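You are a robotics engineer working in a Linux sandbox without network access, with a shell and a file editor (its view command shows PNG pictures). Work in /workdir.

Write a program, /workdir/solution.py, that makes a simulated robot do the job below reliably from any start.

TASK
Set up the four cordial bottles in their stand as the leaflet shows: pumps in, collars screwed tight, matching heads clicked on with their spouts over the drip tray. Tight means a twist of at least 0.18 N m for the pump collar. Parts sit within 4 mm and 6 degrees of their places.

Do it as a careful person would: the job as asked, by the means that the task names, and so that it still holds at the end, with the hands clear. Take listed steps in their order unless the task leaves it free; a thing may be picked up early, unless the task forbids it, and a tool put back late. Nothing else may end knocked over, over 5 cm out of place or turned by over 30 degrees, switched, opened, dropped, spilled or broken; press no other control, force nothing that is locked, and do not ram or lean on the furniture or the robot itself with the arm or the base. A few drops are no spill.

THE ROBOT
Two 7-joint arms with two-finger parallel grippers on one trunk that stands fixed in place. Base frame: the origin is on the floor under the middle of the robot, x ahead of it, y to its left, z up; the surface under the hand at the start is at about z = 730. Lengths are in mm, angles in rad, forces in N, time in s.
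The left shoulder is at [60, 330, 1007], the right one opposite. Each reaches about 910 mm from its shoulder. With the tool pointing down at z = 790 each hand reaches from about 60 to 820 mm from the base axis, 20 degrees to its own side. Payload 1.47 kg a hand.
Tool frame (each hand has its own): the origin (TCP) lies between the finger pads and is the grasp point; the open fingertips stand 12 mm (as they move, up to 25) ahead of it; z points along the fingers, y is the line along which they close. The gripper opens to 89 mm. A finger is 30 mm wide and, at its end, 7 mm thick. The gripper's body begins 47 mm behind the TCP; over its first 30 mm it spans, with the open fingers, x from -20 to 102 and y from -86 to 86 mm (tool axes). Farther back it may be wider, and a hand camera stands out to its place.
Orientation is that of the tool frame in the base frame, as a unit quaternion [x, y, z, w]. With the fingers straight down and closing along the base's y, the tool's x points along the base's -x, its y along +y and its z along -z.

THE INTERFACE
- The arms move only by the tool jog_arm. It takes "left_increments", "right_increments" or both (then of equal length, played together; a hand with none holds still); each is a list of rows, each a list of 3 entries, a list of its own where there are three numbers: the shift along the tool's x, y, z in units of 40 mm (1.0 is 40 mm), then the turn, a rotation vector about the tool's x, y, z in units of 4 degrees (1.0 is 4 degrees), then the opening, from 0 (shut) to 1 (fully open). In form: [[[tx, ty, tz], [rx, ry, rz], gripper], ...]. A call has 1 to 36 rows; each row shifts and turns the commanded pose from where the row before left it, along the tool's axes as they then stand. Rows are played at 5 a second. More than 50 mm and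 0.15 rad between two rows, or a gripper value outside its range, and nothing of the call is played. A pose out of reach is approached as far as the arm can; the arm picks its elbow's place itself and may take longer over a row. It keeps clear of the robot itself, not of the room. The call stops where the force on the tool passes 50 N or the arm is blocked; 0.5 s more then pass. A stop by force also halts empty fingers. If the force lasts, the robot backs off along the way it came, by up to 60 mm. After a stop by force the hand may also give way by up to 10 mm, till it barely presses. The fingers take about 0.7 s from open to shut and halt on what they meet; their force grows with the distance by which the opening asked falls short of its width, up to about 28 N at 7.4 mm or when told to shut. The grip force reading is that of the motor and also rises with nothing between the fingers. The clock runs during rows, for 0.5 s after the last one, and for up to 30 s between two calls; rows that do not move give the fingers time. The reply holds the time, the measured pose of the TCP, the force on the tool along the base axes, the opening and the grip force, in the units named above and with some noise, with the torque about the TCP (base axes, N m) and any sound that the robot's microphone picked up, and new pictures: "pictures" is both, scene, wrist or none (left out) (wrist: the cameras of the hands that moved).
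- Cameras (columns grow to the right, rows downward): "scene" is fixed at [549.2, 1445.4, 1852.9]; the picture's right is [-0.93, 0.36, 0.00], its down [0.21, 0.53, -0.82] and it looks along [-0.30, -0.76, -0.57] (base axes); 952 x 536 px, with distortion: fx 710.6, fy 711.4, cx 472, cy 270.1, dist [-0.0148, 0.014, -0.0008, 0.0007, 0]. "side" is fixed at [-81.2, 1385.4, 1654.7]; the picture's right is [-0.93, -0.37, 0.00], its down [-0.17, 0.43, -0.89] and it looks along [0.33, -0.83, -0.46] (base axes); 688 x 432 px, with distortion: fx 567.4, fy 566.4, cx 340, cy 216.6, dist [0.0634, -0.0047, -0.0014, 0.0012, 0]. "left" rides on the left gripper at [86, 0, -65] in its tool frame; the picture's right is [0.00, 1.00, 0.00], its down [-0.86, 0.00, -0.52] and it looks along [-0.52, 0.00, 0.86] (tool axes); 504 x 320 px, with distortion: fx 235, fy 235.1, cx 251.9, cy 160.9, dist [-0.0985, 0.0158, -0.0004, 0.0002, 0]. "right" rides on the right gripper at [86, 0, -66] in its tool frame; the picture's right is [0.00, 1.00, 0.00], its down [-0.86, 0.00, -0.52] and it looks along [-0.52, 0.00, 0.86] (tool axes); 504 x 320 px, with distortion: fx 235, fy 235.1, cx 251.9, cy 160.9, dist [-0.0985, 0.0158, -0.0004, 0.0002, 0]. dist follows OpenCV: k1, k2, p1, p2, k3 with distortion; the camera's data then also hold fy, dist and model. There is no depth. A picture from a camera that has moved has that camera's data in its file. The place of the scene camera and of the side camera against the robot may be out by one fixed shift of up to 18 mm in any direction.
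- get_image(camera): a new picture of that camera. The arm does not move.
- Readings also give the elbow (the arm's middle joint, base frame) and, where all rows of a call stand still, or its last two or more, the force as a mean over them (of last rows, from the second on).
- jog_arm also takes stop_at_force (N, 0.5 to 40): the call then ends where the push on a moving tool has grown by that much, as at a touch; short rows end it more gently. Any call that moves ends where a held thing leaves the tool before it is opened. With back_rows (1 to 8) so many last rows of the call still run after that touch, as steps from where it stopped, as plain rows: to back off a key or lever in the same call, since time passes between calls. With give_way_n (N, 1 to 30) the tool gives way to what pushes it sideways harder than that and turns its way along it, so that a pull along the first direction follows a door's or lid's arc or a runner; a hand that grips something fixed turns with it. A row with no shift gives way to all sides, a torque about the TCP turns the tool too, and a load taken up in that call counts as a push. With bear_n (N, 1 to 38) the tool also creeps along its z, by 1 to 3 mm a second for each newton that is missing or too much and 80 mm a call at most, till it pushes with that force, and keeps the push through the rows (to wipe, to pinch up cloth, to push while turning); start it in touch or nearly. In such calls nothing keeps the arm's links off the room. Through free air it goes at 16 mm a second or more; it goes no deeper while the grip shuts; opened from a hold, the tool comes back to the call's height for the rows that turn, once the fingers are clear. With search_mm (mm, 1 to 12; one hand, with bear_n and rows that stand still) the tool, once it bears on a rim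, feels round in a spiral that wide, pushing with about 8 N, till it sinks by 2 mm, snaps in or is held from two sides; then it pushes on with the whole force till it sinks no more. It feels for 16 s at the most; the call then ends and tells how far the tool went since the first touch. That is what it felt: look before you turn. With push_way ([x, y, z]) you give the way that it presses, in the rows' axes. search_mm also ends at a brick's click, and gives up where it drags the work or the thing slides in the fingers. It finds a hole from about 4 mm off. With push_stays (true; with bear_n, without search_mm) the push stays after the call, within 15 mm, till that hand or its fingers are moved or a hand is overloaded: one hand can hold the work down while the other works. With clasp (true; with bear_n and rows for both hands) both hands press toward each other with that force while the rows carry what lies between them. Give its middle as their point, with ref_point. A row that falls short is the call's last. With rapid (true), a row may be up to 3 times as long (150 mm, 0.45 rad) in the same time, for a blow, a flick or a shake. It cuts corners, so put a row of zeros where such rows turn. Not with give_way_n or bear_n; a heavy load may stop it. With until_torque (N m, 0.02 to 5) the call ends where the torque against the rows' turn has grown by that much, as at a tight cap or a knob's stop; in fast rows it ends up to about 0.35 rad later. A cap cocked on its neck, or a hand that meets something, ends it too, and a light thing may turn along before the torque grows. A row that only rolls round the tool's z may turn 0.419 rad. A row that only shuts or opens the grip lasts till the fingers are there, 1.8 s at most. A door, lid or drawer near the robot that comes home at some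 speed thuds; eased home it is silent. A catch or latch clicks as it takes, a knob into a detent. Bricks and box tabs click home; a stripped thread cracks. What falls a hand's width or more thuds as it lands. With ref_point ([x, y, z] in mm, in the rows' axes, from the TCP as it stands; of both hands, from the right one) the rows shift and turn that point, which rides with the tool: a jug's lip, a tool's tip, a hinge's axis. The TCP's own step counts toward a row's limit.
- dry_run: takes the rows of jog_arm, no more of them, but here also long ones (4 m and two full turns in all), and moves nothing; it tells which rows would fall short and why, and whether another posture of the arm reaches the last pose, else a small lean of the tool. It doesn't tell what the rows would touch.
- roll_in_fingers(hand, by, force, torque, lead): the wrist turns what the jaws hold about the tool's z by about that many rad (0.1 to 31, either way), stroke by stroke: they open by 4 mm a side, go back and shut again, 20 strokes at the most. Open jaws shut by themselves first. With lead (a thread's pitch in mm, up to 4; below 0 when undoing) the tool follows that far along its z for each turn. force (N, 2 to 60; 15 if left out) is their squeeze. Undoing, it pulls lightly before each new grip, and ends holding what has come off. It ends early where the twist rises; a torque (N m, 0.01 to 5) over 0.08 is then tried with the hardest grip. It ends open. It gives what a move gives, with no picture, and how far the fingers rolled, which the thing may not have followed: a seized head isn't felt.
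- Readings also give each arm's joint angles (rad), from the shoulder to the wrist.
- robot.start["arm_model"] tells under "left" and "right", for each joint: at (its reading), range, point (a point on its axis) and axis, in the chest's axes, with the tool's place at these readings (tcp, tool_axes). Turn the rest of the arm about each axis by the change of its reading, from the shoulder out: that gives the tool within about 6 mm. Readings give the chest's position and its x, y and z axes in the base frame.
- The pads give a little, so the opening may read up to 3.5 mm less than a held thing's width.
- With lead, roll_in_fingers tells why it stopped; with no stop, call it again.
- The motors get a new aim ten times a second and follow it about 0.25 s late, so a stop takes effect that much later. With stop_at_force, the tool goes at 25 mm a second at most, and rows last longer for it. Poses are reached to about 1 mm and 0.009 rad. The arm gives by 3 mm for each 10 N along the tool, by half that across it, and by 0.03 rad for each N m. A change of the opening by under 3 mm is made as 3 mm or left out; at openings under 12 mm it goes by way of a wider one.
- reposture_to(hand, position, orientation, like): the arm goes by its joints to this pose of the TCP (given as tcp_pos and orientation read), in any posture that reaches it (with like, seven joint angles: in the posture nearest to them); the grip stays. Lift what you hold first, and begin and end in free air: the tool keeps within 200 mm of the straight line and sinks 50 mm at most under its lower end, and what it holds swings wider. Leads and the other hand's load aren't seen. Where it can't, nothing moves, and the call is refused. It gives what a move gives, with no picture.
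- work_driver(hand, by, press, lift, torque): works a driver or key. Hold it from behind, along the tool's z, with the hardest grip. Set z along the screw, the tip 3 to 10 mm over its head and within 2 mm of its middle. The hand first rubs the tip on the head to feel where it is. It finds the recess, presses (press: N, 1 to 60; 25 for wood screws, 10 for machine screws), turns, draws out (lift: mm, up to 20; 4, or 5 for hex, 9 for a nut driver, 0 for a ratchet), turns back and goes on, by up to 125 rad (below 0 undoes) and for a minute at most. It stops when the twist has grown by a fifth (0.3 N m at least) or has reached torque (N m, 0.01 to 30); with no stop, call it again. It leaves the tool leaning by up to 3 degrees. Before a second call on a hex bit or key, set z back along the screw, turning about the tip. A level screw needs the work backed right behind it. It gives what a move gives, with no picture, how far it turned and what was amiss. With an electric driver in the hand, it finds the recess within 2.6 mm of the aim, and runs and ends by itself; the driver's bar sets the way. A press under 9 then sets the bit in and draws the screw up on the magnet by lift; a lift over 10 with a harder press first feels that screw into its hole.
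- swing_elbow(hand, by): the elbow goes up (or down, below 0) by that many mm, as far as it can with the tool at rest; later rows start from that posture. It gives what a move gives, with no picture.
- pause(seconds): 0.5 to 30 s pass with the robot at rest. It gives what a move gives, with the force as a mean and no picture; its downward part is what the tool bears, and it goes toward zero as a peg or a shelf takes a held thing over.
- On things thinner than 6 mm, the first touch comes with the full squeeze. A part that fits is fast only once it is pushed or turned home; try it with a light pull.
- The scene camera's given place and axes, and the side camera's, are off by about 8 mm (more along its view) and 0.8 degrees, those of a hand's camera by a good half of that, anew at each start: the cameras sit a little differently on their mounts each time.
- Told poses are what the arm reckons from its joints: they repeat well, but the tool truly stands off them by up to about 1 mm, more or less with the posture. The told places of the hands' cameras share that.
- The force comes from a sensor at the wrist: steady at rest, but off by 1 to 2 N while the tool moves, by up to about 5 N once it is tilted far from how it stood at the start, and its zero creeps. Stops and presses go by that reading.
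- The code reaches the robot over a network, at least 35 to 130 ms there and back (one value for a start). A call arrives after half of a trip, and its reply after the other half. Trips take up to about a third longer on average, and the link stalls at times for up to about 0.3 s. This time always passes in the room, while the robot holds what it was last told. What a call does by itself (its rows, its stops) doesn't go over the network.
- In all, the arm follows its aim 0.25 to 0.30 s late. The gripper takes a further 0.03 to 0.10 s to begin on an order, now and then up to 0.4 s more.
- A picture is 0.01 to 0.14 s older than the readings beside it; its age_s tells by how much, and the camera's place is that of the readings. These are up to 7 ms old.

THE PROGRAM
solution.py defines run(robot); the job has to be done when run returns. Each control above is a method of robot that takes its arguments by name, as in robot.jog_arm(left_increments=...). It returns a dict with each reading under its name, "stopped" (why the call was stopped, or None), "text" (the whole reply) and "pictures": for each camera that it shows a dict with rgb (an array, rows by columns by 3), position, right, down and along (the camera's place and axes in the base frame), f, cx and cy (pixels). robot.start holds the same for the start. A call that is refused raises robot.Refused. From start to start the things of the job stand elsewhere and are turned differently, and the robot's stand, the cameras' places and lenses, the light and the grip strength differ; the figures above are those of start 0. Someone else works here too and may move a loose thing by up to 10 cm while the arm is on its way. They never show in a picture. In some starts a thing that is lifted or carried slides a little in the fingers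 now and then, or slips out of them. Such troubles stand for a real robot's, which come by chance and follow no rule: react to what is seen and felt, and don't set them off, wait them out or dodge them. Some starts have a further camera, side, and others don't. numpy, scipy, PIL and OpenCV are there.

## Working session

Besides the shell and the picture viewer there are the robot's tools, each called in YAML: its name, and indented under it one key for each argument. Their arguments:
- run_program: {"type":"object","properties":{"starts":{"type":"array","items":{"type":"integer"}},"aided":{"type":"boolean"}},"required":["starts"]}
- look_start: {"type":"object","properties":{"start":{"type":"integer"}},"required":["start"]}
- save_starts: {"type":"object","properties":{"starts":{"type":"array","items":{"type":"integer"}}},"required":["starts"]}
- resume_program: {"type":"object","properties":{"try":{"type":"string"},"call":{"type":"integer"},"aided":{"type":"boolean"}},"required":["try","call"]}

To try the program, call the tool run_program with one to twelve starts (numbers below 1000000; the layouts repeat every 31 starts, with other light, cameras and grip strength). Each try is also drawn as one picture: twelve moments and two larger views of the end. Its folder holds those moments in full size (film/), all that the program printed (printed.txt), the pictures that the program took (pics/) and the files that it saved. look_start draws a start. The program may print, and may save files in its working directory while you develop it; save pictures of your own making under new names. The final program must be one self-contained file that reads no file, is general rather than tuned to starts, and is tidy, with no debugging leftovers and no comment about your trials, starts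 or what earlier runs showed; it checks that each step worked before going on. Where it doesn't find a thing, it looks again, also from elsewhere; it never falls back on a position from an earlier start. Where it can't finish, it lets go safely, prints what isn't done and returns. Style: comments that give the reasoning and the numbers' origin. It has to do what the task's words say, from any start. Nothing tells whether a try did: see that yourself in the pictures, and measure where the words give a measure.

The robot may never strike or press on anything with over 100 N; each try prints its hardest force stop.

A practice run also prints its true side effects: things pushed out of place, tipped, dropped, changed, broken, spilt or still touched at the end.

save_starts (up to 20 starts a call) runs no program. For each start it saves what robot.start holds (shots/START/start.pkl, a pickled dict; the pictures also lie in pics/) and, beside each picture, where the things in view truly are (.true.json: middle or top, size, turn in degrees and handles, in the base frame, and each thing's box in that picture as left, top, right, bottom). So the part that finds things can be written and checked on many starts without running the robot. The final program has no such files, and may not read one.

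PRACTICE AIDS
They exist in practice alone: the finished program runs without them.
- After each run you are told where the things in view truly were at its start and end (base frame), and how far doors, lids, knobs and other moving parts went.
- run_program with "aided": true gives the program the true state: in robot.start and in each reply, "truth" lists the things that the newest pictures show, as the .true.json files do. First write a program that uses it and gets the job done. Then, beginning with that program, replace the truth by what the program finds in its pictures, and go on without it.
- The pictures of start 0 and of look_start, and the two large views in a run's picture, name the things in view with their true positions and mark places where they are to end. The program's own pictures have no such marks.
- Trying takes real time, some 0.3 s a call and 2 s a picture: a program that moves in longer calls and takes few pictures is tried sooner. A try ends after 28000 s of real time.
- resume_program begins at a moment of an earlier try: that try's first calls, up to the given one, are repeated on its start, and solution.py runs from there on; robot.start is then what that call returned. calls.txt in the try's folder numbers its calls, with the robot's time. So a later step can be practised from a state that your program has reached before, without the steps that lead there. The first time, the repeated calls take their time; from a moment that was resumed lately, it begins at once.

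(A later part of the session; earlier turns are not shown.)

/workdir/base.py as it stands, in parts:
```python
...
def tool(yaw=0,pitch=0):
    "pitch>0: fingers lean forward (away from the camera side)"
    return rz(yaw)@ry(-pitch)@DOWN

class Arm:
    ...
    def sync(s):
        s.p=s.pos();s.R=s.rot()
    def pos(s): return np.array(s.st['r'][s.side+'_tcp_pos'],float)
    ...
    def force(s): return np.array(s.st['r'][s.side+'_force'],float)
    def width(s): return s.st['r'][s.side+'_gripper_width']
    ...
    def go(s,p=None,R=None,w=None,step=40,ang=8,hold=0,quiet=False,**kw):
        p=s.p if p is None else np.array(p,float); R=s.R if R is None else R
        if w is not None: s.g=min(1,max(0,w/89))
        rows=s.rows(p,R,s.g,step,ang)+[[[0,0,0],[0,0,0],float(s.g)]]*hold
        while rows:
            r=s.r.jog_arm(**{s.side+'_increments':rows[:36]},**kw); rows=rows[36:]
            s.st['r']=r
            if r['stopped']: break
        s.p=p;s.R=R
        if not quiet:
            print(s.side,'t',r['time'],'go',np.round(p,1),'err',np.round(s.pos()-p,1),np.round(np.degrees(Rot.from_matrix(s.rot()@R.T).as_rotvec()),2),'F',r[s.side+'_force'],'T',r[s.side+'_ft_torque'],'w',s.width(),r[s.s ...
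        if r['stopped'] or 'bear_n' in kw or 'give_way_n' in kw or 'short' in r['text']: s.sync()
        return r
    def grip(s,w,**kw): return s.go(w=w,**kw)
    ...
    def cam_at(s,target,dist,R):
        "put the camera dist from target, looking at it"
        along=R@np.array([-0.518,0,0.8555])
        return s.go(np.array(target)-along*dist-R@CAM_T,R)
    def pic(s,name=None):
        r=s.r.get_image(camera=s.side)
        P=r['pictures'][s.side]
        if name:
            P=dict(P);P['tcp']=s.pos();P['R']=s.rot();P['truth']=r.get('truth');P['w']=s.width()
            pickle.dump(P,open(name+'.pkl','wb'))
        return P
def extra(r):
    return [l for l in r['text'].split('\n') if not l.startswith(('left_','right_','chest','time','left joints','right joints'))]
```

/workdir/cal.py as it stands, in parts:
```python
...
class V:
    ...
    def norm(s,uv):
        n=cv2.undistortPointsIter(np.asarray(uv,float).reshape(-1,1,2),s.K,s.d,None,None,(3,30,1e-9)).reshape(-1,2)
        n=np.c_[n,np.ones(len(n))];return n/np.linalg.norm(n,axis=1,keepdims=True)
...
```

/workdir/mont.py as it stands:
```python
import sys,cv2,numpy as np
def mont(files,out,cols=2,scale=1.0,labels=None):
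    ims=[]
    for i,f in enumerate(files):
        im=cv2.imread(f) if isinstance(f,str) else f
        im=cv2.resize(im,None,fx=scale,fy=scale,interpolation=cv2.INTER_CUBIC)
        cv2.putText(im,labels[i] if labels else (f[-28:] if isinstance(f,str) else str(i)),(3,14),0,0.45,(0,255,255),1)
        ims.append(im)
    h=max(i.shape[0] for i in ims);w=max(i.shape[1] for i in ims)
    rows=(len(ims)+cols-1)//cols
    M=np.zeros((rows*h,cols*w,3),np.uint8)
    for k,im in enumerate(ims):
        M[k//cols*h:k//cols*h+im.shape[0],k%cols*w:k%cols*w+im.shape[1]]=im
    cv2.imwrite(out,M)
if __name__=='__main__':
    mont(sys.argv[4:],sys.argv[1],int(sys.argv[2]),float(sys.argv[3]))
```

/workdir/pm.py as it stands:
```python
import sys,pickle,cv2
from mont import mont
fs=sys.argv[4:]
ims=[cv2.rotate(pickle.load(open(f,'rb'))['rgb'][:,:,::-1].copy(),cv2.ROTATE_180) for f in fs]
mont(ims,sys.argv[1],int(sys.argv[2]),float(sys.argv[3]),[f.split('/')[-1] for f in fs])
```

run_program:
  starts: [19]
  aided: true

```text
start 19: the program ran to its end; ended at 54 s after 39 calls; force stops 0; side effects: pb collar2 is still touched; picture: runs/006_start19/film.png
truly, at the start (base frame, mm): bottle stand middle [469.0, 78.0, 758.0], turned -89.0 degrees; cordial bottle middle [403.0, 504.0, 807.0], turned 85.0 degrees; pump middle [600.0, -137.0, 825.0], turned -90.0 degrees; cordial bottle middle [396.0, 406.0, 807.0], turned -14.0 degrees; pump middle [600.0, -199.0, 825.0], turned -90.0 degrees; cordial bottle middle [359.0, 317.0, 807.0], turned 1.0 degrees; pump middle [600.0, -261.0, 825.0], turned -90.0 degrees; cordial bottle middle [505.0, 397.0, 807.0], turned 88.0 degrees; pump middle [600.0, -323.0, 825.0], turned -90.0 degrees; pump collar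 middle [536.0, -142.0, 745.0], turned -23.0 degrees; pump head middle [366.0, -219.0, 748.0], turned 83.0 degrees; pump collar middle [460.0, -141.0, 745.0], turned 132.0 degrees; pump head middle [329.0, -341.0, 742.0], turned 178.0 degrees; pump collar middle [517.0, -261.0, 745.0], turned 109.0 degrees; pump head middle [380.0, -121.0, 748.0], turned 123.0 degrees; pump collar middle [549.0, -322.0, 745.0], turned 178.0 degrees
truly, at the end (base frame, mm): bottle stand middle [469.0, 78.0, 758.0], turned -89.0 degrees; cordial bottle middle [403.0, 504.0, 807.0], turned 85.0 degrees; pump middle [499.0, -27.0, 847.0], turned -97.0 degrees; cordial bottle middle [396.0, 406.0, 807.0], turned -14.0 degrees; pump middle [600.0, -199.0, 825.0], turned -90.0 degrees; cordial bottle middle [359.0, 317.0, 807.0], turned 1.0 degrees; pump middle [600.0, -261.0, 825.0], turned -90.0 degrees; cordial bottle middle [499.0, -27.0, 817.0], turned 91.0 degrees; pump middle [600.0, -323.0, 825.0], turned -90.0 degrees; pump collar middle [536.0, -142.0, 745.0], turned -23.0 degrees; pump head middle [366.0, -219.0, 748.0], turned 83.0 degrees; pump collar middle [499.0, -27.0, 890.0], turned 132.0 degrees; pump head middle [329.0, -341.0, 742.0], turned 178.0 degrees; pump collar middle [517.0, -261.0, 745.0], turned 109.0 degrees; pump head middle [380.0, -121.0, 748.0], turned 123.0 degrees; pump collar middle [549.0, -322.0, 745.0], turned 178.0 degrees
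7  0.04] F [-0.6, -0.2, 0.3] T [0.02, -0.1, 0.0] w 14.8 27.6 stop None []
right t 30.3 go [ 600. -137. 1060.] err [-0.3 -0.8 -0.6] [ 0.25 -0.07  0.04] F [0.1, 0.1, -0.5] T [-0.02, 0.02, 0.0] w 14.8 27.4 stop None []
right t 32.0 go [ 498.8  -26.5 1060. ] err [-0.4 -0.5 -0.5] [0.11 0.02 0.04] F [-0.1, -0.3, 0.1] T [0.06, -0.01, 0.01] w 14.8 27.9 stop None []
right t 38.9 go [498.8 -26.5 900. ] err [ 0.  -0.1 17.3] [0.   0.   0.04] F [0.1, 0.0, 0.6] T [0.03, 0.02, 0.01] w 14.8 27.7 stop stopped in row 4 (right hand): the force on the tool changed by as much as was asked; the commanded pose now lies on the row's line, as far along as the tool got ["stopped in row 4 (right hand): the force on the tool changed by as much as was asked; the commanded pose now lies on the row's line, as far along as the tool got"]
right t 40.0 go [498.8 -26.6 917.3] err [ 0.   0.  -0.1] [0. 0. 0.] F [0.0, -0.2, 0.2] T [0.03, 0.0, 0.01] w 34.4 0.1 stop None []
right t 41.0 go [498.8 -26.5 990. ] err [ 0.6 -0.6  0.7] [ 0.02 -0.11 -0.  ] F [0.0, 0.0, 0.2] T [0.0, -0.01, -0.01] w 34.4 0.0 stop None []
   TRUTH [([499.0, -27.0, 847.0], -90.0, 0, [766.0, 928.0])]
right t 42.8 go [ 460. -141.  990.] err [-0.5  0.3  0.4] [ 0.15 -0.21  0.  ] F [-0.4, 0.1, 0.4] T [0.01, -0.06, 0.0] w 54.3 0.1 stop None []
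right t 44.8 go [ 460. -141.  764.] err [ 0.4 -0.5 -0.5] [-0.02  0.11 -0.  ] F [-0.2, -0.1, 0.4] T [0.02, -0.04, 0.01] w 54.3 0.0 stop None []
right t 46.1 go [ 460. -141.  764.] err [ 0.3 -0.4 -0.3] [0. 0. 0.] F [-0.2, 0.1, -0.1] T [0.0, -0.02, 0.0] w 35.6 28.4 stop None []
right t 47.9 go [ 460. -141.  990.] err [-0.5 -0.7  0.5] [0. 0. 0.] F [-0.3, -0.2, 0.2] T [0.03, -0.05, 0.0] w 35.6 27.9 stop None []
right t 49.5 go [498.8 -26.5 990. ] err [ 0.1 -0.5  0.5] [ 0.    0.   -0.11] F [-0.2, -0.6, 0.2] T [0.08, -0.04, 0.0] w 35.6 27.3 stop None []
right t 50.4 go [498.8 -26.5 965. ] err [0.2 0.  0.4] [0. 0. 0.] F [-0.1, -0.3, 0.2] T [0.05, -0.02, 0.0] w 35.6 27.8 stop None []
right t 53.9 go [498.8 -26.5 890. ] err [ 0.  -0.4 17.5] [ 0.02 -0.11 -0.  ] F [-0.6, -0.5, 1.3] T [0.05, -0.06, 0.0] w 35.6 27.8 stop stopped in row 2 (right hand): the force on the tool changed by as much as was asked; the commanded pose now lies on the row's line, as far along as the tool got ["stopped in row 2 (right hand): the force on the tool changed by as much as was asked; the commanded pose now lies on the row's line, as far along as the tool got"]
   TRUTH [([499.0, -27.0, 890.0], 132.0, 0, [880.0, 899.0])]
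```

```bash
cd /workdir; head -18 runs/006_start19/printed.txt | cut -c1-330;  python3 pm.py v/a.png 3 1.1 runs/006_start19/{b0,b1,b2,p1,p2,p3,c0,c1,c2}.pkl; tail -1 runs/006_start19/calls.txt
```

```text
left t 3.0 go [505. 397. 950.] err [-0.4  0.2  0.5] [-0.08  0.08  0.22] F [0.0, 0.1, -0.1] T [-0.01, 0.01, 0.02] w 72.0 0.1 stop None []
left t 4.9 go [505. 397. 838.] err [-0.4  0.8 -0.1] [0.   0.   0.22] F [0.1, -0.2, 0.4] T [0.03, 0.01, 0.0] w 72.0 0.0 stop None []
left t 6.6 go [505. 397. 838.] err [-0.4  0.4  0.1] [0.   0.   0.22] F [0.4, -0.1, 0.2] T [0.02, 0.03, 0.0] w 52.1 27.9 stop None []
left t 8.3 go [ 505.  397. 1000.] err [-0.9 -0.1 -0.3] [0.   0.16 0.06] F [0.4, 0.0, -0.9] T [0.0, 0.05, 0.0] w 52.1 28.0 stop None []
[0.2, 0.2, -0.3]
left t 12.9 go [ 498.8  -26.5 1000. ] err [ 0.2 -0.5 -0.6] [ 0.   -0.16  0.13] F [0.1, 0.1, -0.6] T [0.0, -0.02, 0.02] w 52.1 27.7 stop None []
left t 14.2 go [498.8 -26.5 900. ] err [-0.5  0.3 -0.8] [-0.16 -0.33  0.13] F [0.3, 0.8, 0.0] T [-0.13, 0.04, 0.0] w 52.1 27.7 stop None []
left t 17.5 go [498.8 -26.5 830. ] err [-0.3  0.5 18.4] [-0.08 -0.08 -0.03] F [-0.5, 0.7, 0.9] T [-0.01, 0.12, -0.02] w 52.1 28.3 stop stopped in row 2 (left hand): the force on the tool changed by as much as was asked; the commanded pose now lies on the row's line, as far along as the tool got ["stopped in row 2 (left hand): th
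left t 18.6 go [498.5 -26.  848.4] err [ 0.   0.  -0.1] [0. 0. 0.] F [-0.1, 0.2, 0.2] T [-0.02, -0.02, 0.0] w 66.1 0.0 stop None []
left t 19.9 go [498.8 -26.5 950. ] err [-0.1 -0.9 -0.2] [0. 0. 0.] F [0.1, 0.2, -0.5] T [-0.02, 0.01, 0.0] w 66.1 0.1 stop None []
   TRUTH [([499.0, -26.0, 817.0], 91.0, 0, [746.0, 888.0])]
left t 22.8 go [ 400.  330. 1050.] err [-0.7 -1.1  0.6] [0.1  0.06 0.  ] F [0.3, 0.1, -0.2] T [-0.01, 0.05, 0.01] w 88.8 0.0 stop None []
right t 24.9 go [ 600. -137.  960.] err [ 0.4 -0.5  0.3] [0.23 0.04 0.04] F [0.1, -0.1, 0.7] T [0.0, 0.0, 0.0] w 34.7 0.0 stop None []
right t 26.5 go [ 600. -137.  896.] err [ 0.4 -0.4 -0.1] [ 0.25 -0.07  0.04] F [-0.2, -0.3, 0.2] T [0.04, -0.03, 0.0] w 34.7 0.0 stop None []
right t 27.8 go [ 600. -137.  896.] err [ 0.2 -0.1 -0.3] [ 0.25 -0.07  0.04] F [-0.6, -0.2, 0.3] T [0.02, -0.1, 0.0] w 14.8 27.6 stop None []
right t 30.3 go [ 600. -137. 1060.] err [-0.3 -0.8 -0.6] [ 0.25 -0.07  0.04] F [0.1, 0.1, -0.5] T [-0.02, 0.02, 0.0] w 14.8 27.4 stop None []
right t 32.0 go [ 498.8  -26.5 1060. ] err [-0.4 -0.5 -0.5] [0.11 0.02 0.04] F [-0.1, -0.3, 0.1] T [0.06, -0.01, 0.01] w 14.8 27.9 stop None []
right t 38.9 go [498.8 -26.5 900. ] err [ 0.  -0.1 17.3] [0.   0.   0.04] F [0.1, 0.0, 0.6] T [0.03, 0.02, 0.01] w 14.8 27.7 stop stopped in row 4 (right hand): the force on the tool changed by as much as was asked; the commanded pose now lies on the row's line, as far along as the tool got ["stopped in row 4 (right hand): the f
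39 54.1 s get_image
```

View /workdir/v/a.png

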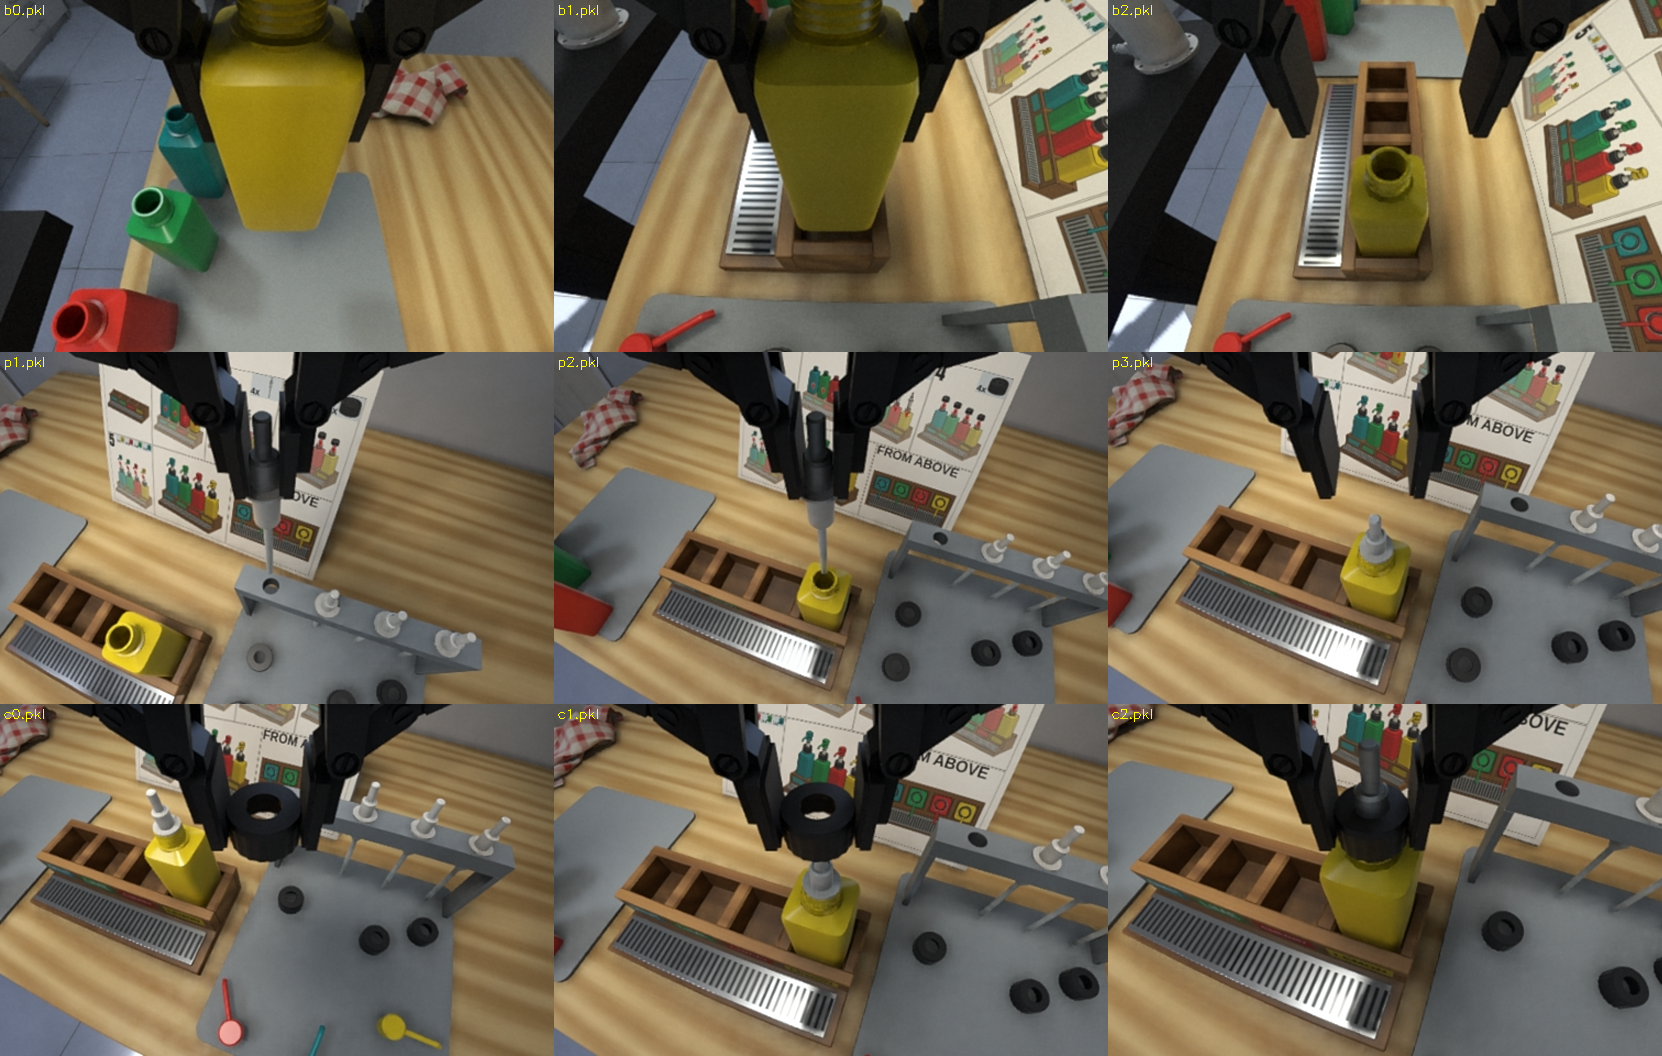

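```bash
cd /workdir; sed -i "s/'stop',r\['stopped'\],extra(r))/[e[:110] for e in extra(r)])/" base.py; cat base.py > solution.py; cat >> solution.py <<'E'
def run(robot):
    st={'r':robot.pause(seconds=0.5)}
    L=Arm(robot,'left',st);R=Arm(robot,'right',st);R.g=0
    def tr(): 
        t=robot.get_image(camera='side')['truth']
        print('   TRUTH',[(x['name'][-6:],x['centre'],x['yaw'],x['tilt'],x['foot_top_z']) for x in t if abs(x['centre'][1]+26)<40 or x['name']=='bottle stand'])
    P=np.array([498.8,-26.5,0])
    Z=lambda p,z:[p[0],p[1],z]
    for i in range(2):
        r=robot.roll_in_fingers(hand='right',by=20,force=20,torque=0.24,lead=3);st['r']=r;R.sync()
        print(r['time'],r['stopped'],R.p,R.width(),r['right_joint angles'],extra(r),[k for k in r if not k.startswith(('left','right'))]);tr()
    R.go(Z(P,1000),w=50);R.go(None,tool(0));R.pic('c3')
    # red head: bbox centre 380,-121 yaw 123 ; spout along local -y
    a=np.radians(123);ly=np.array([-np.sin(a),np.cos(a),0]);H=np.array([380,-121,0])+22.5*ly
    R.go(Z(H,1000),tool(33+180),ang=8);R.go(Z(H,820));R.pic('h0')
    R.go(Z(H,768),step=20);R.grip(0);R.go(Z(H,1000));R.pic('h1')
    R.go(Z(P,1000),tool(1));R.go(Z(P,970));R.pic('h2')
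    R.go(Z(P,930),stop_at_force=4);tr()
    for i in range(12):
        R.go(R.p-[0,0,1])
        if R.force()[2]>35:break
    tr();R.pic('h3')
    for i in range(8):
        R.go(R.p+[0,0,2])
        if R.force()[2]<-3:break
    R.grip(50);R.go(Z(P,1010));R.pic('h4');tr()
E
```

```text
(no output)
```

resume_program:
  try: "006_start19"
  call: 39
  aided: true

```text
start 19: the program ran to its end; ended at 176 s after 46 calls; force stops 0; side effects: none; picture: runs/007_start19/film.png
truly, at the start (base frame, mm): bottle stand middle [469.0, 78.0, 758.0], turned -89.0 degrees; cordial bottle middle [403.0, 504.0, 807.0], turned 85.0 degrees; pump middle [600.0, -137.0, 825.0], turned -90.0 degrees; cordial bottle middle [396.0, 406.0, 807.0], turned -14.0 degrees; pump middle [600.0, -199.0, 825.0], turned -90.0 degrees; cordial bottle middle [359.0, 317.0, 807.0], turned 1.0 degrees; pump middle [600.0, -261.0, 825.0], turned -90.0 degrees; cordial bottle middle [505.0, 397.0, 807.0], turned 88.0 degrees; pump middle [600.0, -323.0, 825.0], turned -90.0 degrees; pump collar middle [536.0, -142.0, 745.0], turned -23.0 degrees; pump head middle [366.0, -219.0, 748.0], turned 83.0 degrees; pump collar middle [460.0, -141.0, 745.0], turned 132.0 degrees; pump head middle [329.0, -341.0, 742.0], turned 178.0 degrees; pump collar middle [517.0, -261.0, 745.0], turned 109.0 degrees; pump head middle [380.0, -121.0, 748.0], turned 123.0 degrees; pump collar middle [549.0, -322.0, 745.0], turned 178.0 degrees
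truly, at the end (base frame, mm): bottle stand middle [469.0, 78.0, 758.0], turned -90.0 degrees; cordial bottle middle [403.0, 504.0, 807.0], turned 85.0 degrees; pump middle [496.0, -26.0, 847.0], turned -83.0 degrees; cordial bottle middle [396.0, 406.0, 807.0], turned -14.0 degrees; pump middle [600.0, -199.0, 825.0], turned -90.0 degrees; cordial bottle middle [359.0, 317.0, 807.0], turned 1.0 degrees; pump middle [600.0, -261.0, 825.0], turned -90.0 degrees; cordial bottle middle [496.0, -26.0, 817.0], turned 89.0 degrees; pump middle [600.0, -323.0, 825.0], turned -90.0 degrees; pump collar middle [536.0, -142.0, 745.0], turned -23.0 degrees; pump head middle [366.0, -219.0, 748.0], turned 83.0 degrees; pump collar middle [496.0, -26.0, 883.0], turned 120.0 degrees; pump head middle [329.0, -341.0, 742.0], turned 178.0 degrees; pump collar middle [517.0, -261.0, 745.0], turned 109.0 degrees; pump head middle [380.0, -121.0, 748.0], turned 123.0 degrees; pump collar middle [549.0, -322.0, 745.0], turned 178.0 degrees
0.  ] F [-0.2, -0.6, 12.3] T [0.11, 0.03, 0.0] w 0.0 22.1 []
right t 162.3 go [499.5 -27.8 944.7] err [-0.1  0.2  7.7] [ 0.23 -0.23  0.  ] F [-0.6, -0.6, 13.7] T [0.09, 0.08, 0.0] w 0.0 21.4 []
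right t 163.2 go [499.5 -27.8 943.7] err [-0.5  0.2  8.7] [ 0.23 -0.34  0.  ] F [0.3, -0.9, 15.2] T [0.09, 0.04, 0.02] w 0.0 22.2 []
right t 164.0 go [499.5 -27.8 942.7] err [-0.2  0.2  9.6] [ 0.23 -0.34  0.  ] F [-0.2, -0.7, 16.8] T [0.1, 0.13, 0.01] w 0.0 22.2 []
right t 164.9 go [499.5 -27.8 941.7] err [ 0.   0.3 10.6] [ 0.23 -0.34  0.  ] F [-1.1, -0.7, 18.2] T [0.16, 0.09, 0.0] w 0.0 21.7 []
right t 165.8 go [499.5 -27.8 940.7] err [ 0.   0.3 11.6] [ 0.35 -0.46  0.  ] F [-1.1, -0.5, 20.3] T [0.08, 0.1, 0.01] w 0.0 21.6 []
   TRUTH [(' stand', [469.0, 78.0, 758.0], -90.0, 0, [730.0, 786.0]), ('pump', [496.0, -26.0, 847.0], -83.0, 0, [766.0, 928.0]), ('bottle', [496.0, -26.0, 817.0], 89.0, 0, [746.0, 888.0]), ('collar', [497.0, -26.0, 883.0], 120.0, 0, [874.0, 893.0])]
right t 166.9 go [499.5 -27.8 942.7] err [-0.4  0.3  9.6] [ 0.35 -0.46  0.  ] F [-0.1, -1.1, 16.4] T [0.1, 0.08, 0.01] w 0.0 21.7 []
right t 167.8 go [499.5 -27.8 944.7] err [-0.1  0.3  7.7] [ 0.23 -0.23  0.  ] F [-0.1, -0.6, 13.6] T [0.07, 0.1, 0.01] w 0.0 22.1 []
right t 168.7 go [499.5 -27.8 946.7] err [-0.3  0.2  5.7] [ 0.12 -0.23  0.  ] F [0.2, -0.5, 10.4] T [0.06, 0.07, 0.02] w 0.0 22.6 []
right t 169.6 go [499.5 -27.8 948.7] err [-0.2  0.2  3.8] [0.11 0.   0.  ] F [0.5, -0.3, 7.5] T [0.04, 0.05, 0.01] w 0.0 21.8 []
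right t 170.4 go [499.5 -27.8 950.7] err [-0.2  0.2  1.8] [0. 0. 0.] F [0.7, -0.3, 4.1] T [0.06, 0.03, 0.0] w 0.0 18.8 []
right t 171.4 go [499.5 -27.8 952.7] err [-0.3  0.2 -0.1] [0. 0. 0.] F [0.4, -0.3, 0.9] T [0.05, 0.03, 0.0] w 0.0 18.4 []
right t 172.3 go [499.5 -27.8 954.7] err [-0.3  0.1  0. ] [0. 0. 0.] F [0.2, -0.4, 0.1] T [0.06, 0.03, 0.0] w 0.0 19.0 []
right t 173.2 go [499.5 -27.8 956.7] err [-0.1  0.1  0. ] [0. 0. 0.] F [0.3, -0.3, 0.3] T [0.05, 0.05, 0.0] w 0.0 18.7 []
right t 174.6 go [499.5 -27.8 956.7] err [-0.1  0.2  0. ] [0. 0. 0.] F [0.4, -0.4, 0.2] T [0.06, 0.06, 0.0] w 50.1 0.1 []
right t 175.7 go [ 498.8  -26.5 1010. ] err [-0.5  0.   0.1] [-0.11 -0.   -0.  ] F [-0.3, -0.3, 0.0] T [0.04, -0.05, 0.0] w 50.4 0.0 []
   TRUTH [(' stand', [469.0, 78.0, 758.0], -90.0, 0, [730.0, 786.0]), ('pump', [496.0, -26.0, 847.0], -83.0, 0, [766.0, 928.0]), ('bottle', [496.0, -26.0, 817.0], 89.0, 0, [746.0, 888.0]), ('collar', [496.0, -26.0, 883.0], 120.0, 0, [874.0, 893.0])]
```

```bash
cd /workdir; ls runs; cat runs/007*/printed.txt | cut -c1-900|head -30
```

```text
003_start0
004_start19
005_start19
006_start19
007_start19
124.7 the twist at the wrist rose to the torque asked for [496.4 -26.2 902. ] 52.9 [-1.454, -0.73, 1.806, 1.848, 0.763, 1.206, 0.59] ['fingers rolled: 13.212', 'strokes: 7', 'stopped: the twist at the wrist rose to the torque asked for'] ['stopped', 'text', 'time', 'chest position', 'chest axes', 'fingers rolled', 'strokes', 'truth', 'pictures']
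   TRUTH [(' stand', [469.0, 78.0, 758.0], -90.0, 0, [730.0, 786.0]), ('pump', [497.0, -26.0, 847.0], -81.0, 0, [766.0, 928.0]), ('bottle', [497.0, -27.0, 817.0], 91.0, 0, [746.0, 888.0]), ('collar', [497.0, -27.0, 883.0], 124.0, 0, [874.0, 893.0])]
137.4 the twist at the wrist rose to the torque asked for [496.2 -26.3 901.9] 54.0 [-1.44, -0.778, 1.766, 1.841, 0.813, 1.241, 0.853] ['fingers rolled: 0.14', 'strokes: 2', 'stopped: the twist at the wrist rose to the torque asked for'] ['stopped', 'text', 'time', 'chest position', 'chest axes', 'fingers rolled', 'strokes', 'truth', 'pictures']
   TRUTH [(' stand', [469.0, 78.0, 758.0], -90.0, 0, [730.0, 786.0]), ('pump', [496.0, -26.0, 847.0], -83.0, 0, [766.0, 928.0]), ('bottle', [496.0, -27.0, 817.0], 89.0, 0, [746.0, 888.0]), ('collar', [496.0, -27.0, 883.0], 120.0, 0, [874.0, 893.0])]
right t 138.8 go [ 498.8  -26.5 1000. ] err [ 0.3 -0.4  0.8] [ 0.06 -0.15  0.  ] F [0.2, -0.4, 0.3] T [0.07, 0.05, 0.0] w 50.1 0.0 []
right t 142.9 go [ 498.8  -26.5 1000. ] err [ 0.4 -0.5  0.7] [-0.11 -0.23  0.34] F [0.2, -0.3, 0.3] T [0.03, 0.02, 0.01] w 50.1 0.1 []
right t 144.3 go [ 361.1 -133.3 1000. ] err [131.6 102.5  -0.5] [-1.3000e-01  4.3000e-01  1.4127e+02] F [-0.1, 0.2, 0.4] T [-0.03, -0.01, 0.0] w 50.1 0.1 ['right hand out of reach, approached as far as the arm can: row 2 (row 2: joint 7 at its end (1 is at the shoul']
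right t 146.4 go [ 361.1 -133.3  820. ] err [ 9.9  8.4 13.5] [ 0.12  0.11 -0.  ] F [0.4, -0.4, 0.2] T [0.07, 0.06, 0.0] w 50.1 0.1 ["right hand out of reach, approached as far as the arm can: row 7 (row 7: the arm would meet the robot's body; "]
right t 147.4 go [ 361.1 -133.3  768. ] err [10.   8.7 65.6] [ 0.01  0.11 -0.  ] F [0.4, -0.6, 0.1] T [0.09, 0.05, 0.0] w 50.1 0.0 ["right hand out of reach, approached as far as the arm can: row 1 (row 1: the arm would meet the robot's body; "]
right t 148.7 go [ 371.1 -124.6  833.6] err [0. 0. 0.] [0. 0. 0.] F [0.4, -0.4, 0.6] T [0.07, 0.07, 0.01] w 0.0 18.5 []
right t 150.3 go [ 361.1 -133.3 1000. ] err [-0.  -1.4  0.7] [ 0.11 -0.12 -0.11] F [-0.2, -0.6, 0.1] T [0.08, -0.02, 0.01] w 0.0 19.0 []
right t 152.2 go [ 498.8  -26.5 1000. ] err [ 0.  -1.1  0.8] [-0.11 -0.12 -0.2 ] F [-0.1, 0.3, 0.3] T [-0.05, -0.03, 0.0] w 0.0 18.3 []
right t 153.2 go [498.8 -26.5 970. ] err [ 0.2 -1.   0.4] [ 0.12 -0.23 -0.2 ] F [-0.1, -0.5, 0.2] T [0.07, -0.01, 0.01] w 0.0 18.8 []
right t 155.1 go [498.8 -26.5 930. ] err [ 0.7 -1.3 22.7] [ 0.12 -0.34 -0.31] F [0.3, -0.3, 0.9] T [0.01, 0.03, 0.01] w 0.0 18.8 ['stopped in row 1 (right hand): the force on the tool changed by as much as was asked; the commanded pose now l']
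   TRUTH [(' stand', [469.0, 78.0, 758.0], -90.0, 0, [730.0, 786.0]), ('pump', [496.0, -26.0, 847.0], -83.0, 0, [766.0, 929.0]), ('bottle', [496.0, -27.0, 817.0], 89.0, 0, [746.0, 888.0]), ('collar', [496.0, -27.0, 883.0], 120.0, 0, [874.0, 893.0])]
right t 156.1 go [499.5 -27.8 951.7] err [-0.9  0.   1.1] [ 0.   -0.11 -0.  ] F [0.5, -0.2, 2.4] T [-0.01, 0.03, 0.01] w 0.0 18.9 []
right t 157.0 go [499.5 -27.8 950.7] err [-0.5  0.1  2. ] [ 0.   -0.11 -0.  ] F [0.6, -0.4, 4.4] T [0.01, 0.01, 0.01] w 0.0 19.0 []
right t 157.9 go [499.5 -27.8 949.7] err [-0.3  0.1  2.8] [ 0.   -0.11 -0.  ] F [0.7, -0.5, 5.6] T [0.06, -0.01, 0.01] w 0.0 22.3 []
right t 158.7 go [499.5 -27.8 948.7] err [-0.2  0.1  3.8] [ 0.12 -0.11  0.  ] F [0.0, -0.5, 7.3] T [0.09, 0.02, 0.0] w 0.0 22.3 []
right t 159.7 go [499.5 -27.8 947.7] err [-0.1  0.1  4.8] [ 0.12 -0.11  0.  ] F [-0.4, -0.4, 9.2] T [0.02, 0.02, 0.01] w 0.0 21.7 []
right t 160.6 go [499.5 -27.8 946.7] err [-0.5  0.1  5.8] [ 0.12 -0.23  0.  ] F [0.8, -0.9, 10.6] T [0.08, 0.01, 0.01] w 0.0 22.0 []
right t 161.4 go [499.5 -27.8 945.7] err [-0.3  0.1  6.7] [ 0.23 -0.23  0.  ] F [-0.2, -0.6, 12.3] T [0.11, 0.03, 0.0] w 0.0 22.1 []
right t 162.3 go [499.5 -27.8 944.7] err [-0.1  0.2  7.7] [ 0.23 -0.23  0.  ] F [-0.6, -0.6, 13.7] T [0.09, 0.08, 0.0] w 0.0 21.4 []
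right t 163.2 go [499.5 -27.8 943.7] err [-0.5  0.2  8.7] [ 0.23 -0.34  0.  ] F [0.3, -0.9, 15.2] T [0.09, 0.04, 0.02] w 0.0 22.2 []
right t 164.0 go [499.5 -27.8 942.7] err [-0.2  0.2  9.6] [ 0.23 -0.34  0.  ] F [-0.2, -0.7, 16.8] T [0.1, 0.13, 0.01] w 0.0 22.2 []
right t 164.9 go [499.5 -27.8 941.7] err [ 0.   0.3 10.6] [ 0.23 -0.34  0.  ] F [-1.1, -0.7, 18.2] T [0.16, 0.09, 0.0] w 0.0 21.7 []
right t 165.8 go [499.5 -27.8 940.7] err [ 0.   0.3 11.6] [ 0.35 -0.46  0.  ] F [-1.1, -0.5, 20.3] T [0.08, 0.1, 0.01] w 0.0 21.6 []
   TRUTH [(' stand', [469.0, 78.0, 758.0], -90.0, 0, [730.0, 786.0]), ('pump', [496.0, -26.0, 847.0], -83.0, 0, [766.0, 928.0]), ('bottle', [496.0, -26.0, 817.0], 89.0, 0, [746.0, 888.0]), ('collar', [497.0, -26.0, 883.0], 120.0, 0, [874.0, 893.0])]
right t 166.9 go [499.5 -27.8 942.7] err [-0.4  0.3  9.6] [ 0.35 -0.46  0.  ] F [-0.1, -1.1, 16.4] T [0.1, 0.08, 0.01] w 0.0 21.7 []
right t 167.8 go [499.5 -27.8 944.7] err [-0.1  0.3  7.7] [ 0.23 -0.23  0.  ] F [-0.1, -0.6, 13.6] T [0.07, 0.1, 0.01] w 0.0 22.1 []
```

```bash
cd /workdir
cat >> base.py <<'E'
class Kin:
    def __init__(s,m,chest):
        s.at=np.array(m['at']);s.pt=np.array(m['point'])+chest;s.ax=np.array(m['axis']);s.ax/=np.linalg.norm(s.ax,axis=1,keepdims=True)
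        s.tcp=np.array(m['tcp'])+chest;s.R=np.array(m['tool_axes']).T;s.rng=np.array(m['range'])
    def fk(s,q):
        n=len(q);R=np.tile(np.eye(3),(n,1,1));t=np.zeros((n,3));A=[];P=[]
        for j in range(7):
            P.append(R@s.pt[j]+t);A.append(R@s.ax[j])
            R=R@Rot.from_rotvec((q[:,j,None]-s.at[j])*s.ax[j]).as_matrix();t=P[-1]-R@s.pt[j]
        return R@s.tcp+t,R@s.R,np.stack(P,1),np.stack(A,1)
    def ik(s,p,R):
        p=np.array(p,float).reshape(-1,3);R=np.array(R).reshape(-1,3,3)
        q=np.tile([0,0.1,0,1.5,0,1.2,0.],(len(p),1));d=p-200*R[:,:,2]-s.pt[0]
        e=s.fk(q[:1])[0][0]-s.pt[0]
        q[:,0]=(np.arctan2(d[:,1],d[:,0])-np.arctan2(e[1],e[0]))*s.ax[0,2]
        use=[0,1,3,4,5]
        for i in range(20):
            x,Q,P,A=s.fk(q)
            J=np.concatenate([np.cross(A,x[:,None]-P)/300,np.cross(A,Q[:,None,:,2])],2)[:,use]
            e=np.c_[(p-x)/300,R[:,:,2]-Q[:,:,2]]
            q[:,use]+=np.clip(np.linalg.solve(J@J.transpose(0,2,1)+1e-3*np.eye(5),J@e[:,:,None])[:,:,0],-.3,.3)
        q[:,6]=np.arctan2(np.sum(np.cross(Q[:,:,0],R[:,:,0])*A[:,6],1),np.sum(Q[:,:,0]*R[:,:,0],1))
        return q,np.linalg.norm(e,axis=1)*300
E
cat base.py > solution.py; cat >> solution.py <<'E'
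def run(robot):
    st={'r':robot.pause(seconds=0.5)}
    print(robot.start.keys())
    L=Arm(robot,'left',st);R=Arm(robot,'right',st)
    def tr(): 
        t=robot.get_image(camera='side')['truth']
        print('   TRUTH',[(x['name'][-6:],x['centre'],x['yaw'],x['tilt'],x['foot_top_z']) for x in t if abs(x['centre'][1]+26)<40 and x['name'] in('pump','pump head')])
    def sw():
        t=st['r']['time'];a=st['r']['right_joint angles']
        try:
            r=robot.swing_elbow(hand='right',by=200);st['r']=r;print('swing',a,r['right_joint angles'],r['time']-t,R.pos()-R.p,extra(r))
        except robot.Refused as e: print('refused',e)
    P=np.array([496.3,-26.2,0])
    Z=lambda p,z:[p[0],p[1],z]
    R.go(Z(P,1000),w=50);sw()
    a=np.radians(123);ly=np.array([-np.sin(a),np.cos(a),0]);H=np.array([380,-121,0])+22.5*ly
    R.go(Z(H,1000),tool(123),ang=8);sw();R.go(None,tool(213));sw();sw();R.go(Z(H,820));R.pic('h0')
    R.cam_at(Z(H,750),150,tool(123,25));R.pic('h0b');R.go(Z(H,820),tool(213));sw()
    R.go(Z(H,772),step=20);R.grip(0);R.go(Z(H,1000));R.pic('h1')
    R.go(Z(P,1000),tool(100));sw();R.go(None,tool(60));sw();R.go(None,tool(45));
    R.go(None,tool(180));R.go(None,tool(300));sw();R.go(None,tool(360));sw()
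    R.go(Z(P,970));R.pic('h2')
    R.go(Z(P,930),stop_at_force=3);tr()
    for i in range(20):
        r=R.go(R.p-[0,0,1.5])
        if R.force()[2]>35:break
    tr();R.pic('h3')
    for i in range(16):
        R.go(R.p+[0,0,3],quiet=True)
        if R.force()[2]<-3:break
    print(R.pos(),R.force())
    R.grip(50);R.go(Z(P,1010));R.pic('h4');tr()
E
```

```text
(no output)
```

resume_program:
  try: "007_start19"
  call: 44
  aided: true

```text
start 19: the program ran to its end; ended at 222 s after 74 calls; force stops 0; side effects: none; picture: runs/008_start19/film.png
truly, at the start (base frame, mm): bottle stand middle [469.0, 78.0, 758.0], turned -89.0 degrees; cordial bottle middle [403.0, 504.0, 807.0], turned 85.0 degrees; pump middle [600.0, -137.0, 825.0], turned -90.0 degrees; cordial bottle middle [396.0, 406.0, 807.0], turned -14.0 degrees; pump middle [600.0, -199.0, 825.0], turned -90.0 degrees; cordial bottle middle [359.0, 317.0, 807.0], turned 1.0 degrees; pump middle [600.0, -261.0, 825.0], turned -90.0 degrees; cordial bottle middle [505.0, 397.0, 807.0], turned 88.0 degrees; pump middle [600.0, -323.0, 825.0], turned -90.0 degrees; pump collar middle [536.0, -142.0, 745.0], turned -23.0 degrees; pump head middle [366.0, -219.0, 748.0], turned 83.0 degrees; pump collar middle [460.0, -141.0, 745.0], turned 132.0 degrees; pump head middle [329.0, -341.0, 742.0], turned 178.0 degrees; pump collar middle [517.0, -261.0, 745.0], turned 109.0 degrees; pump head middle [380.0, -121.0, 748.0], turned 123.0 degrees; pump collar middle [549.0, -322.0, 745.0], turned 178.0 degrees
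truly, at the end (base frame, mm): bottle stand middle [469.0, 78.0, 758.0], turned -90.0 degrees; cordial bottle middle [403.0, 504.0, 807.0], turned 85.0 degrees; pump middle [496.0, -26.0, 847.0], turned -82.0 degrees; cordial bottle middle [396.0, 406.0, 807.0], turned -14.0 degrees; pump middle [600.0, -199.0, 825.0], turned -90.0 degrees; cordial bottle middle [359.0, 317.0, 807.0], turned 1.0 degrees; pump middle [600.0, -261.0, 825.0], turned -90.0 degrees; cordial bottle middle [496.0, -27.0, 817.0], turned 90.0 degrees; pump middle [600.0, -323.0, 825.0], turned -90.0 degrees; pump collar middle [536.0, -142.0, 745.0], turned -23.0 degrees; pump head middle [366.0, -219.0, 748.0], turned 83.0 degrees; pump collar middle [496.0, -27.0, 883.0], turned 120.0 degrees; pump head middle [329.0, -341.0, 742.0], turned 178.0 degrees; pump collar middle [517.0, -261.0, 745.0], turned 109.0 degrees; pump head middle [474.0, -26.0, 930.0], turned -90.0 degrees; pump collar middle [549.0, -322.0, 745.0], turned 178.0 degrees
 F [-1.2, -0.4, 8.1] T [0.0, 0.01, 0.0] w 25.5 28.2 []
right t 193.5 go [495.9 -26.  951.3] err [0.8 0.3 6.9] [ 0.34 -0.23 -0.  ] F [-1.3, -1.0, 9.6] T [0.03, 0.03, -0.01] w 25.5 28.5 []
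right t 194.4 go [495.9 -26.  949.8] err [1.4 0.5 8.2] [ 0.34 -0.23 -0.  ] F [-2.5, -1.7, 12.6] T [0.03, 0.05, 0.02] w 25.5 27.6 []
right t 195.3 go [495.9 -26.  948.3] err [1.3 0.9 9.6] [ 0.34 -0.34 -0.  ] F [-2.3, -2.0, 14.2] T [-0.01, 0.06, 0.02] w 25.5 27.8 []
right t 196.1 go [495.9 -26.  946.8] err [ 1.3  0.6 10.7] [ 0.34 -0.46 -0.  ] F [-2.7, -1.6, 16.8] T [-0.03, 0.06, 0.01] w 25.5 27.9 []
right t 197.0 go [495.9 -26.  945.3] err [ 1.5  0.9 11.9] [ 0.34 -0.46 -0.  ] F [-3.1, -2.5, 18.6] T [-0.03, 0.11, 0.03] w 25.5 28.6 []
right t 197.9 go [495.9 -26.  943.8] err [ 1.8  0.8 13.3] [ 0.46 -0.46 -0.  ] F [-3.3, -2.3, 20.2] T [-0.02, 0.12, 0.02] w 25.5 28.2 []
right t 198.7 go [495.9 -26.  942.3] err [ 2.   0.8 14.5] [ 0.46 -0.46 -0.  ] F [-3.7, -2.3, 21.4] T [-0.02, 0.1, 0.02] w 25.5 27.3 []
right t 199.6 go [495.9 -26.  940.8] err [ 2.   1.  15.6] [ 0.57 -0.57 -0.  ] F [-3.7, -2.8, 24.0] T [-0.04, 0.1, 0.02] w 25.5 27.7 []
right t 200.5 go [495.9 -26.  939.3] err [ 2.5  1.1 16.6] [ 0.57 -0.57 -0.  ] F [-3.8, -3.2, 25.4] T [-0.02, 0.09, 0.02] w 25.5 27.8 []
right t 201.3 go [495.9 -26.  937.8] err [ 2.4  1.1 13.7] [ 0.46 -0.46 -0.  ] F [-2.6, -2.4, 20.6] T [-0.09, 0.13, 0.01] w 25.5 27.3 ['heard: snap']
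right t 202.2 go [495.9 -26.  936.3] err [ 2.6  1.2 15.2] [ 0.46 -0.57 -0.  ] F [-3.8, -2.8, 23.1] T [-0.1, 0.07, 0.03] w 25.2 27.7 []
right t 203.1 go [495.9 -26.  934.8] err [ 2.8  1.3 16.7] [ 0.46 -0.57 -0.  ] F [-4.2, -3.2, 24.6] T [-0.1, 0.12, 0.03] w 25.2 27.9 []
right t 203.9 go [495.9 -26.  933.3] err [ 3.3  1.2 18. ] [ 0.57 -0.69 -0.  ] F [-5.1, -3.9, 27.6] T [-0.1, 0.12, 0.02] w 25.2 28.3 []
right t 204.8 go [495.9 -26.  931.8] err [ 3.3  1.  19.4] [ 0.69 -0.92 -0.  ] F [-4.4, -3.1, 28.2] T [-0.11, 0.07, 0.02] w 25.2 27.6 []
   TRUTH [('pump', [498.0, -25.0, 847.0], -82.0, 1, [766.0, 929.0]), ('p head', [477.0, -25.0, 930.0], -89.0, 2, [916.0, 944.0])]
[496.3 -26.7 979.8] [ 0.4 -0.2 -0.6]
right t 220.3 go [495.9 -26.  979.8] err [ 0.4 -0.6  0. ] [0. 0. 0.] F [0.3, -0.2, 0.3] T [0.03, 0.05, 0.01] w 50.1 0.1 []
right t 221.2 go [ 496.3  -26.2 1010. ] err [ 0.  -1.  -0.1] [0. 0. 0.] F [0.0, -0.5, 0.0] T [0.09, 0.0, 0.0] w 50.1 0.1 []
   TRUTH [('pump', [496.0, -26.0, 847.0], -82.0, 0, [766.0, 928.0]), ('p head', [474.0, -26.0, 930.0], -90.0, 2, [916.0, 944.0])]
```

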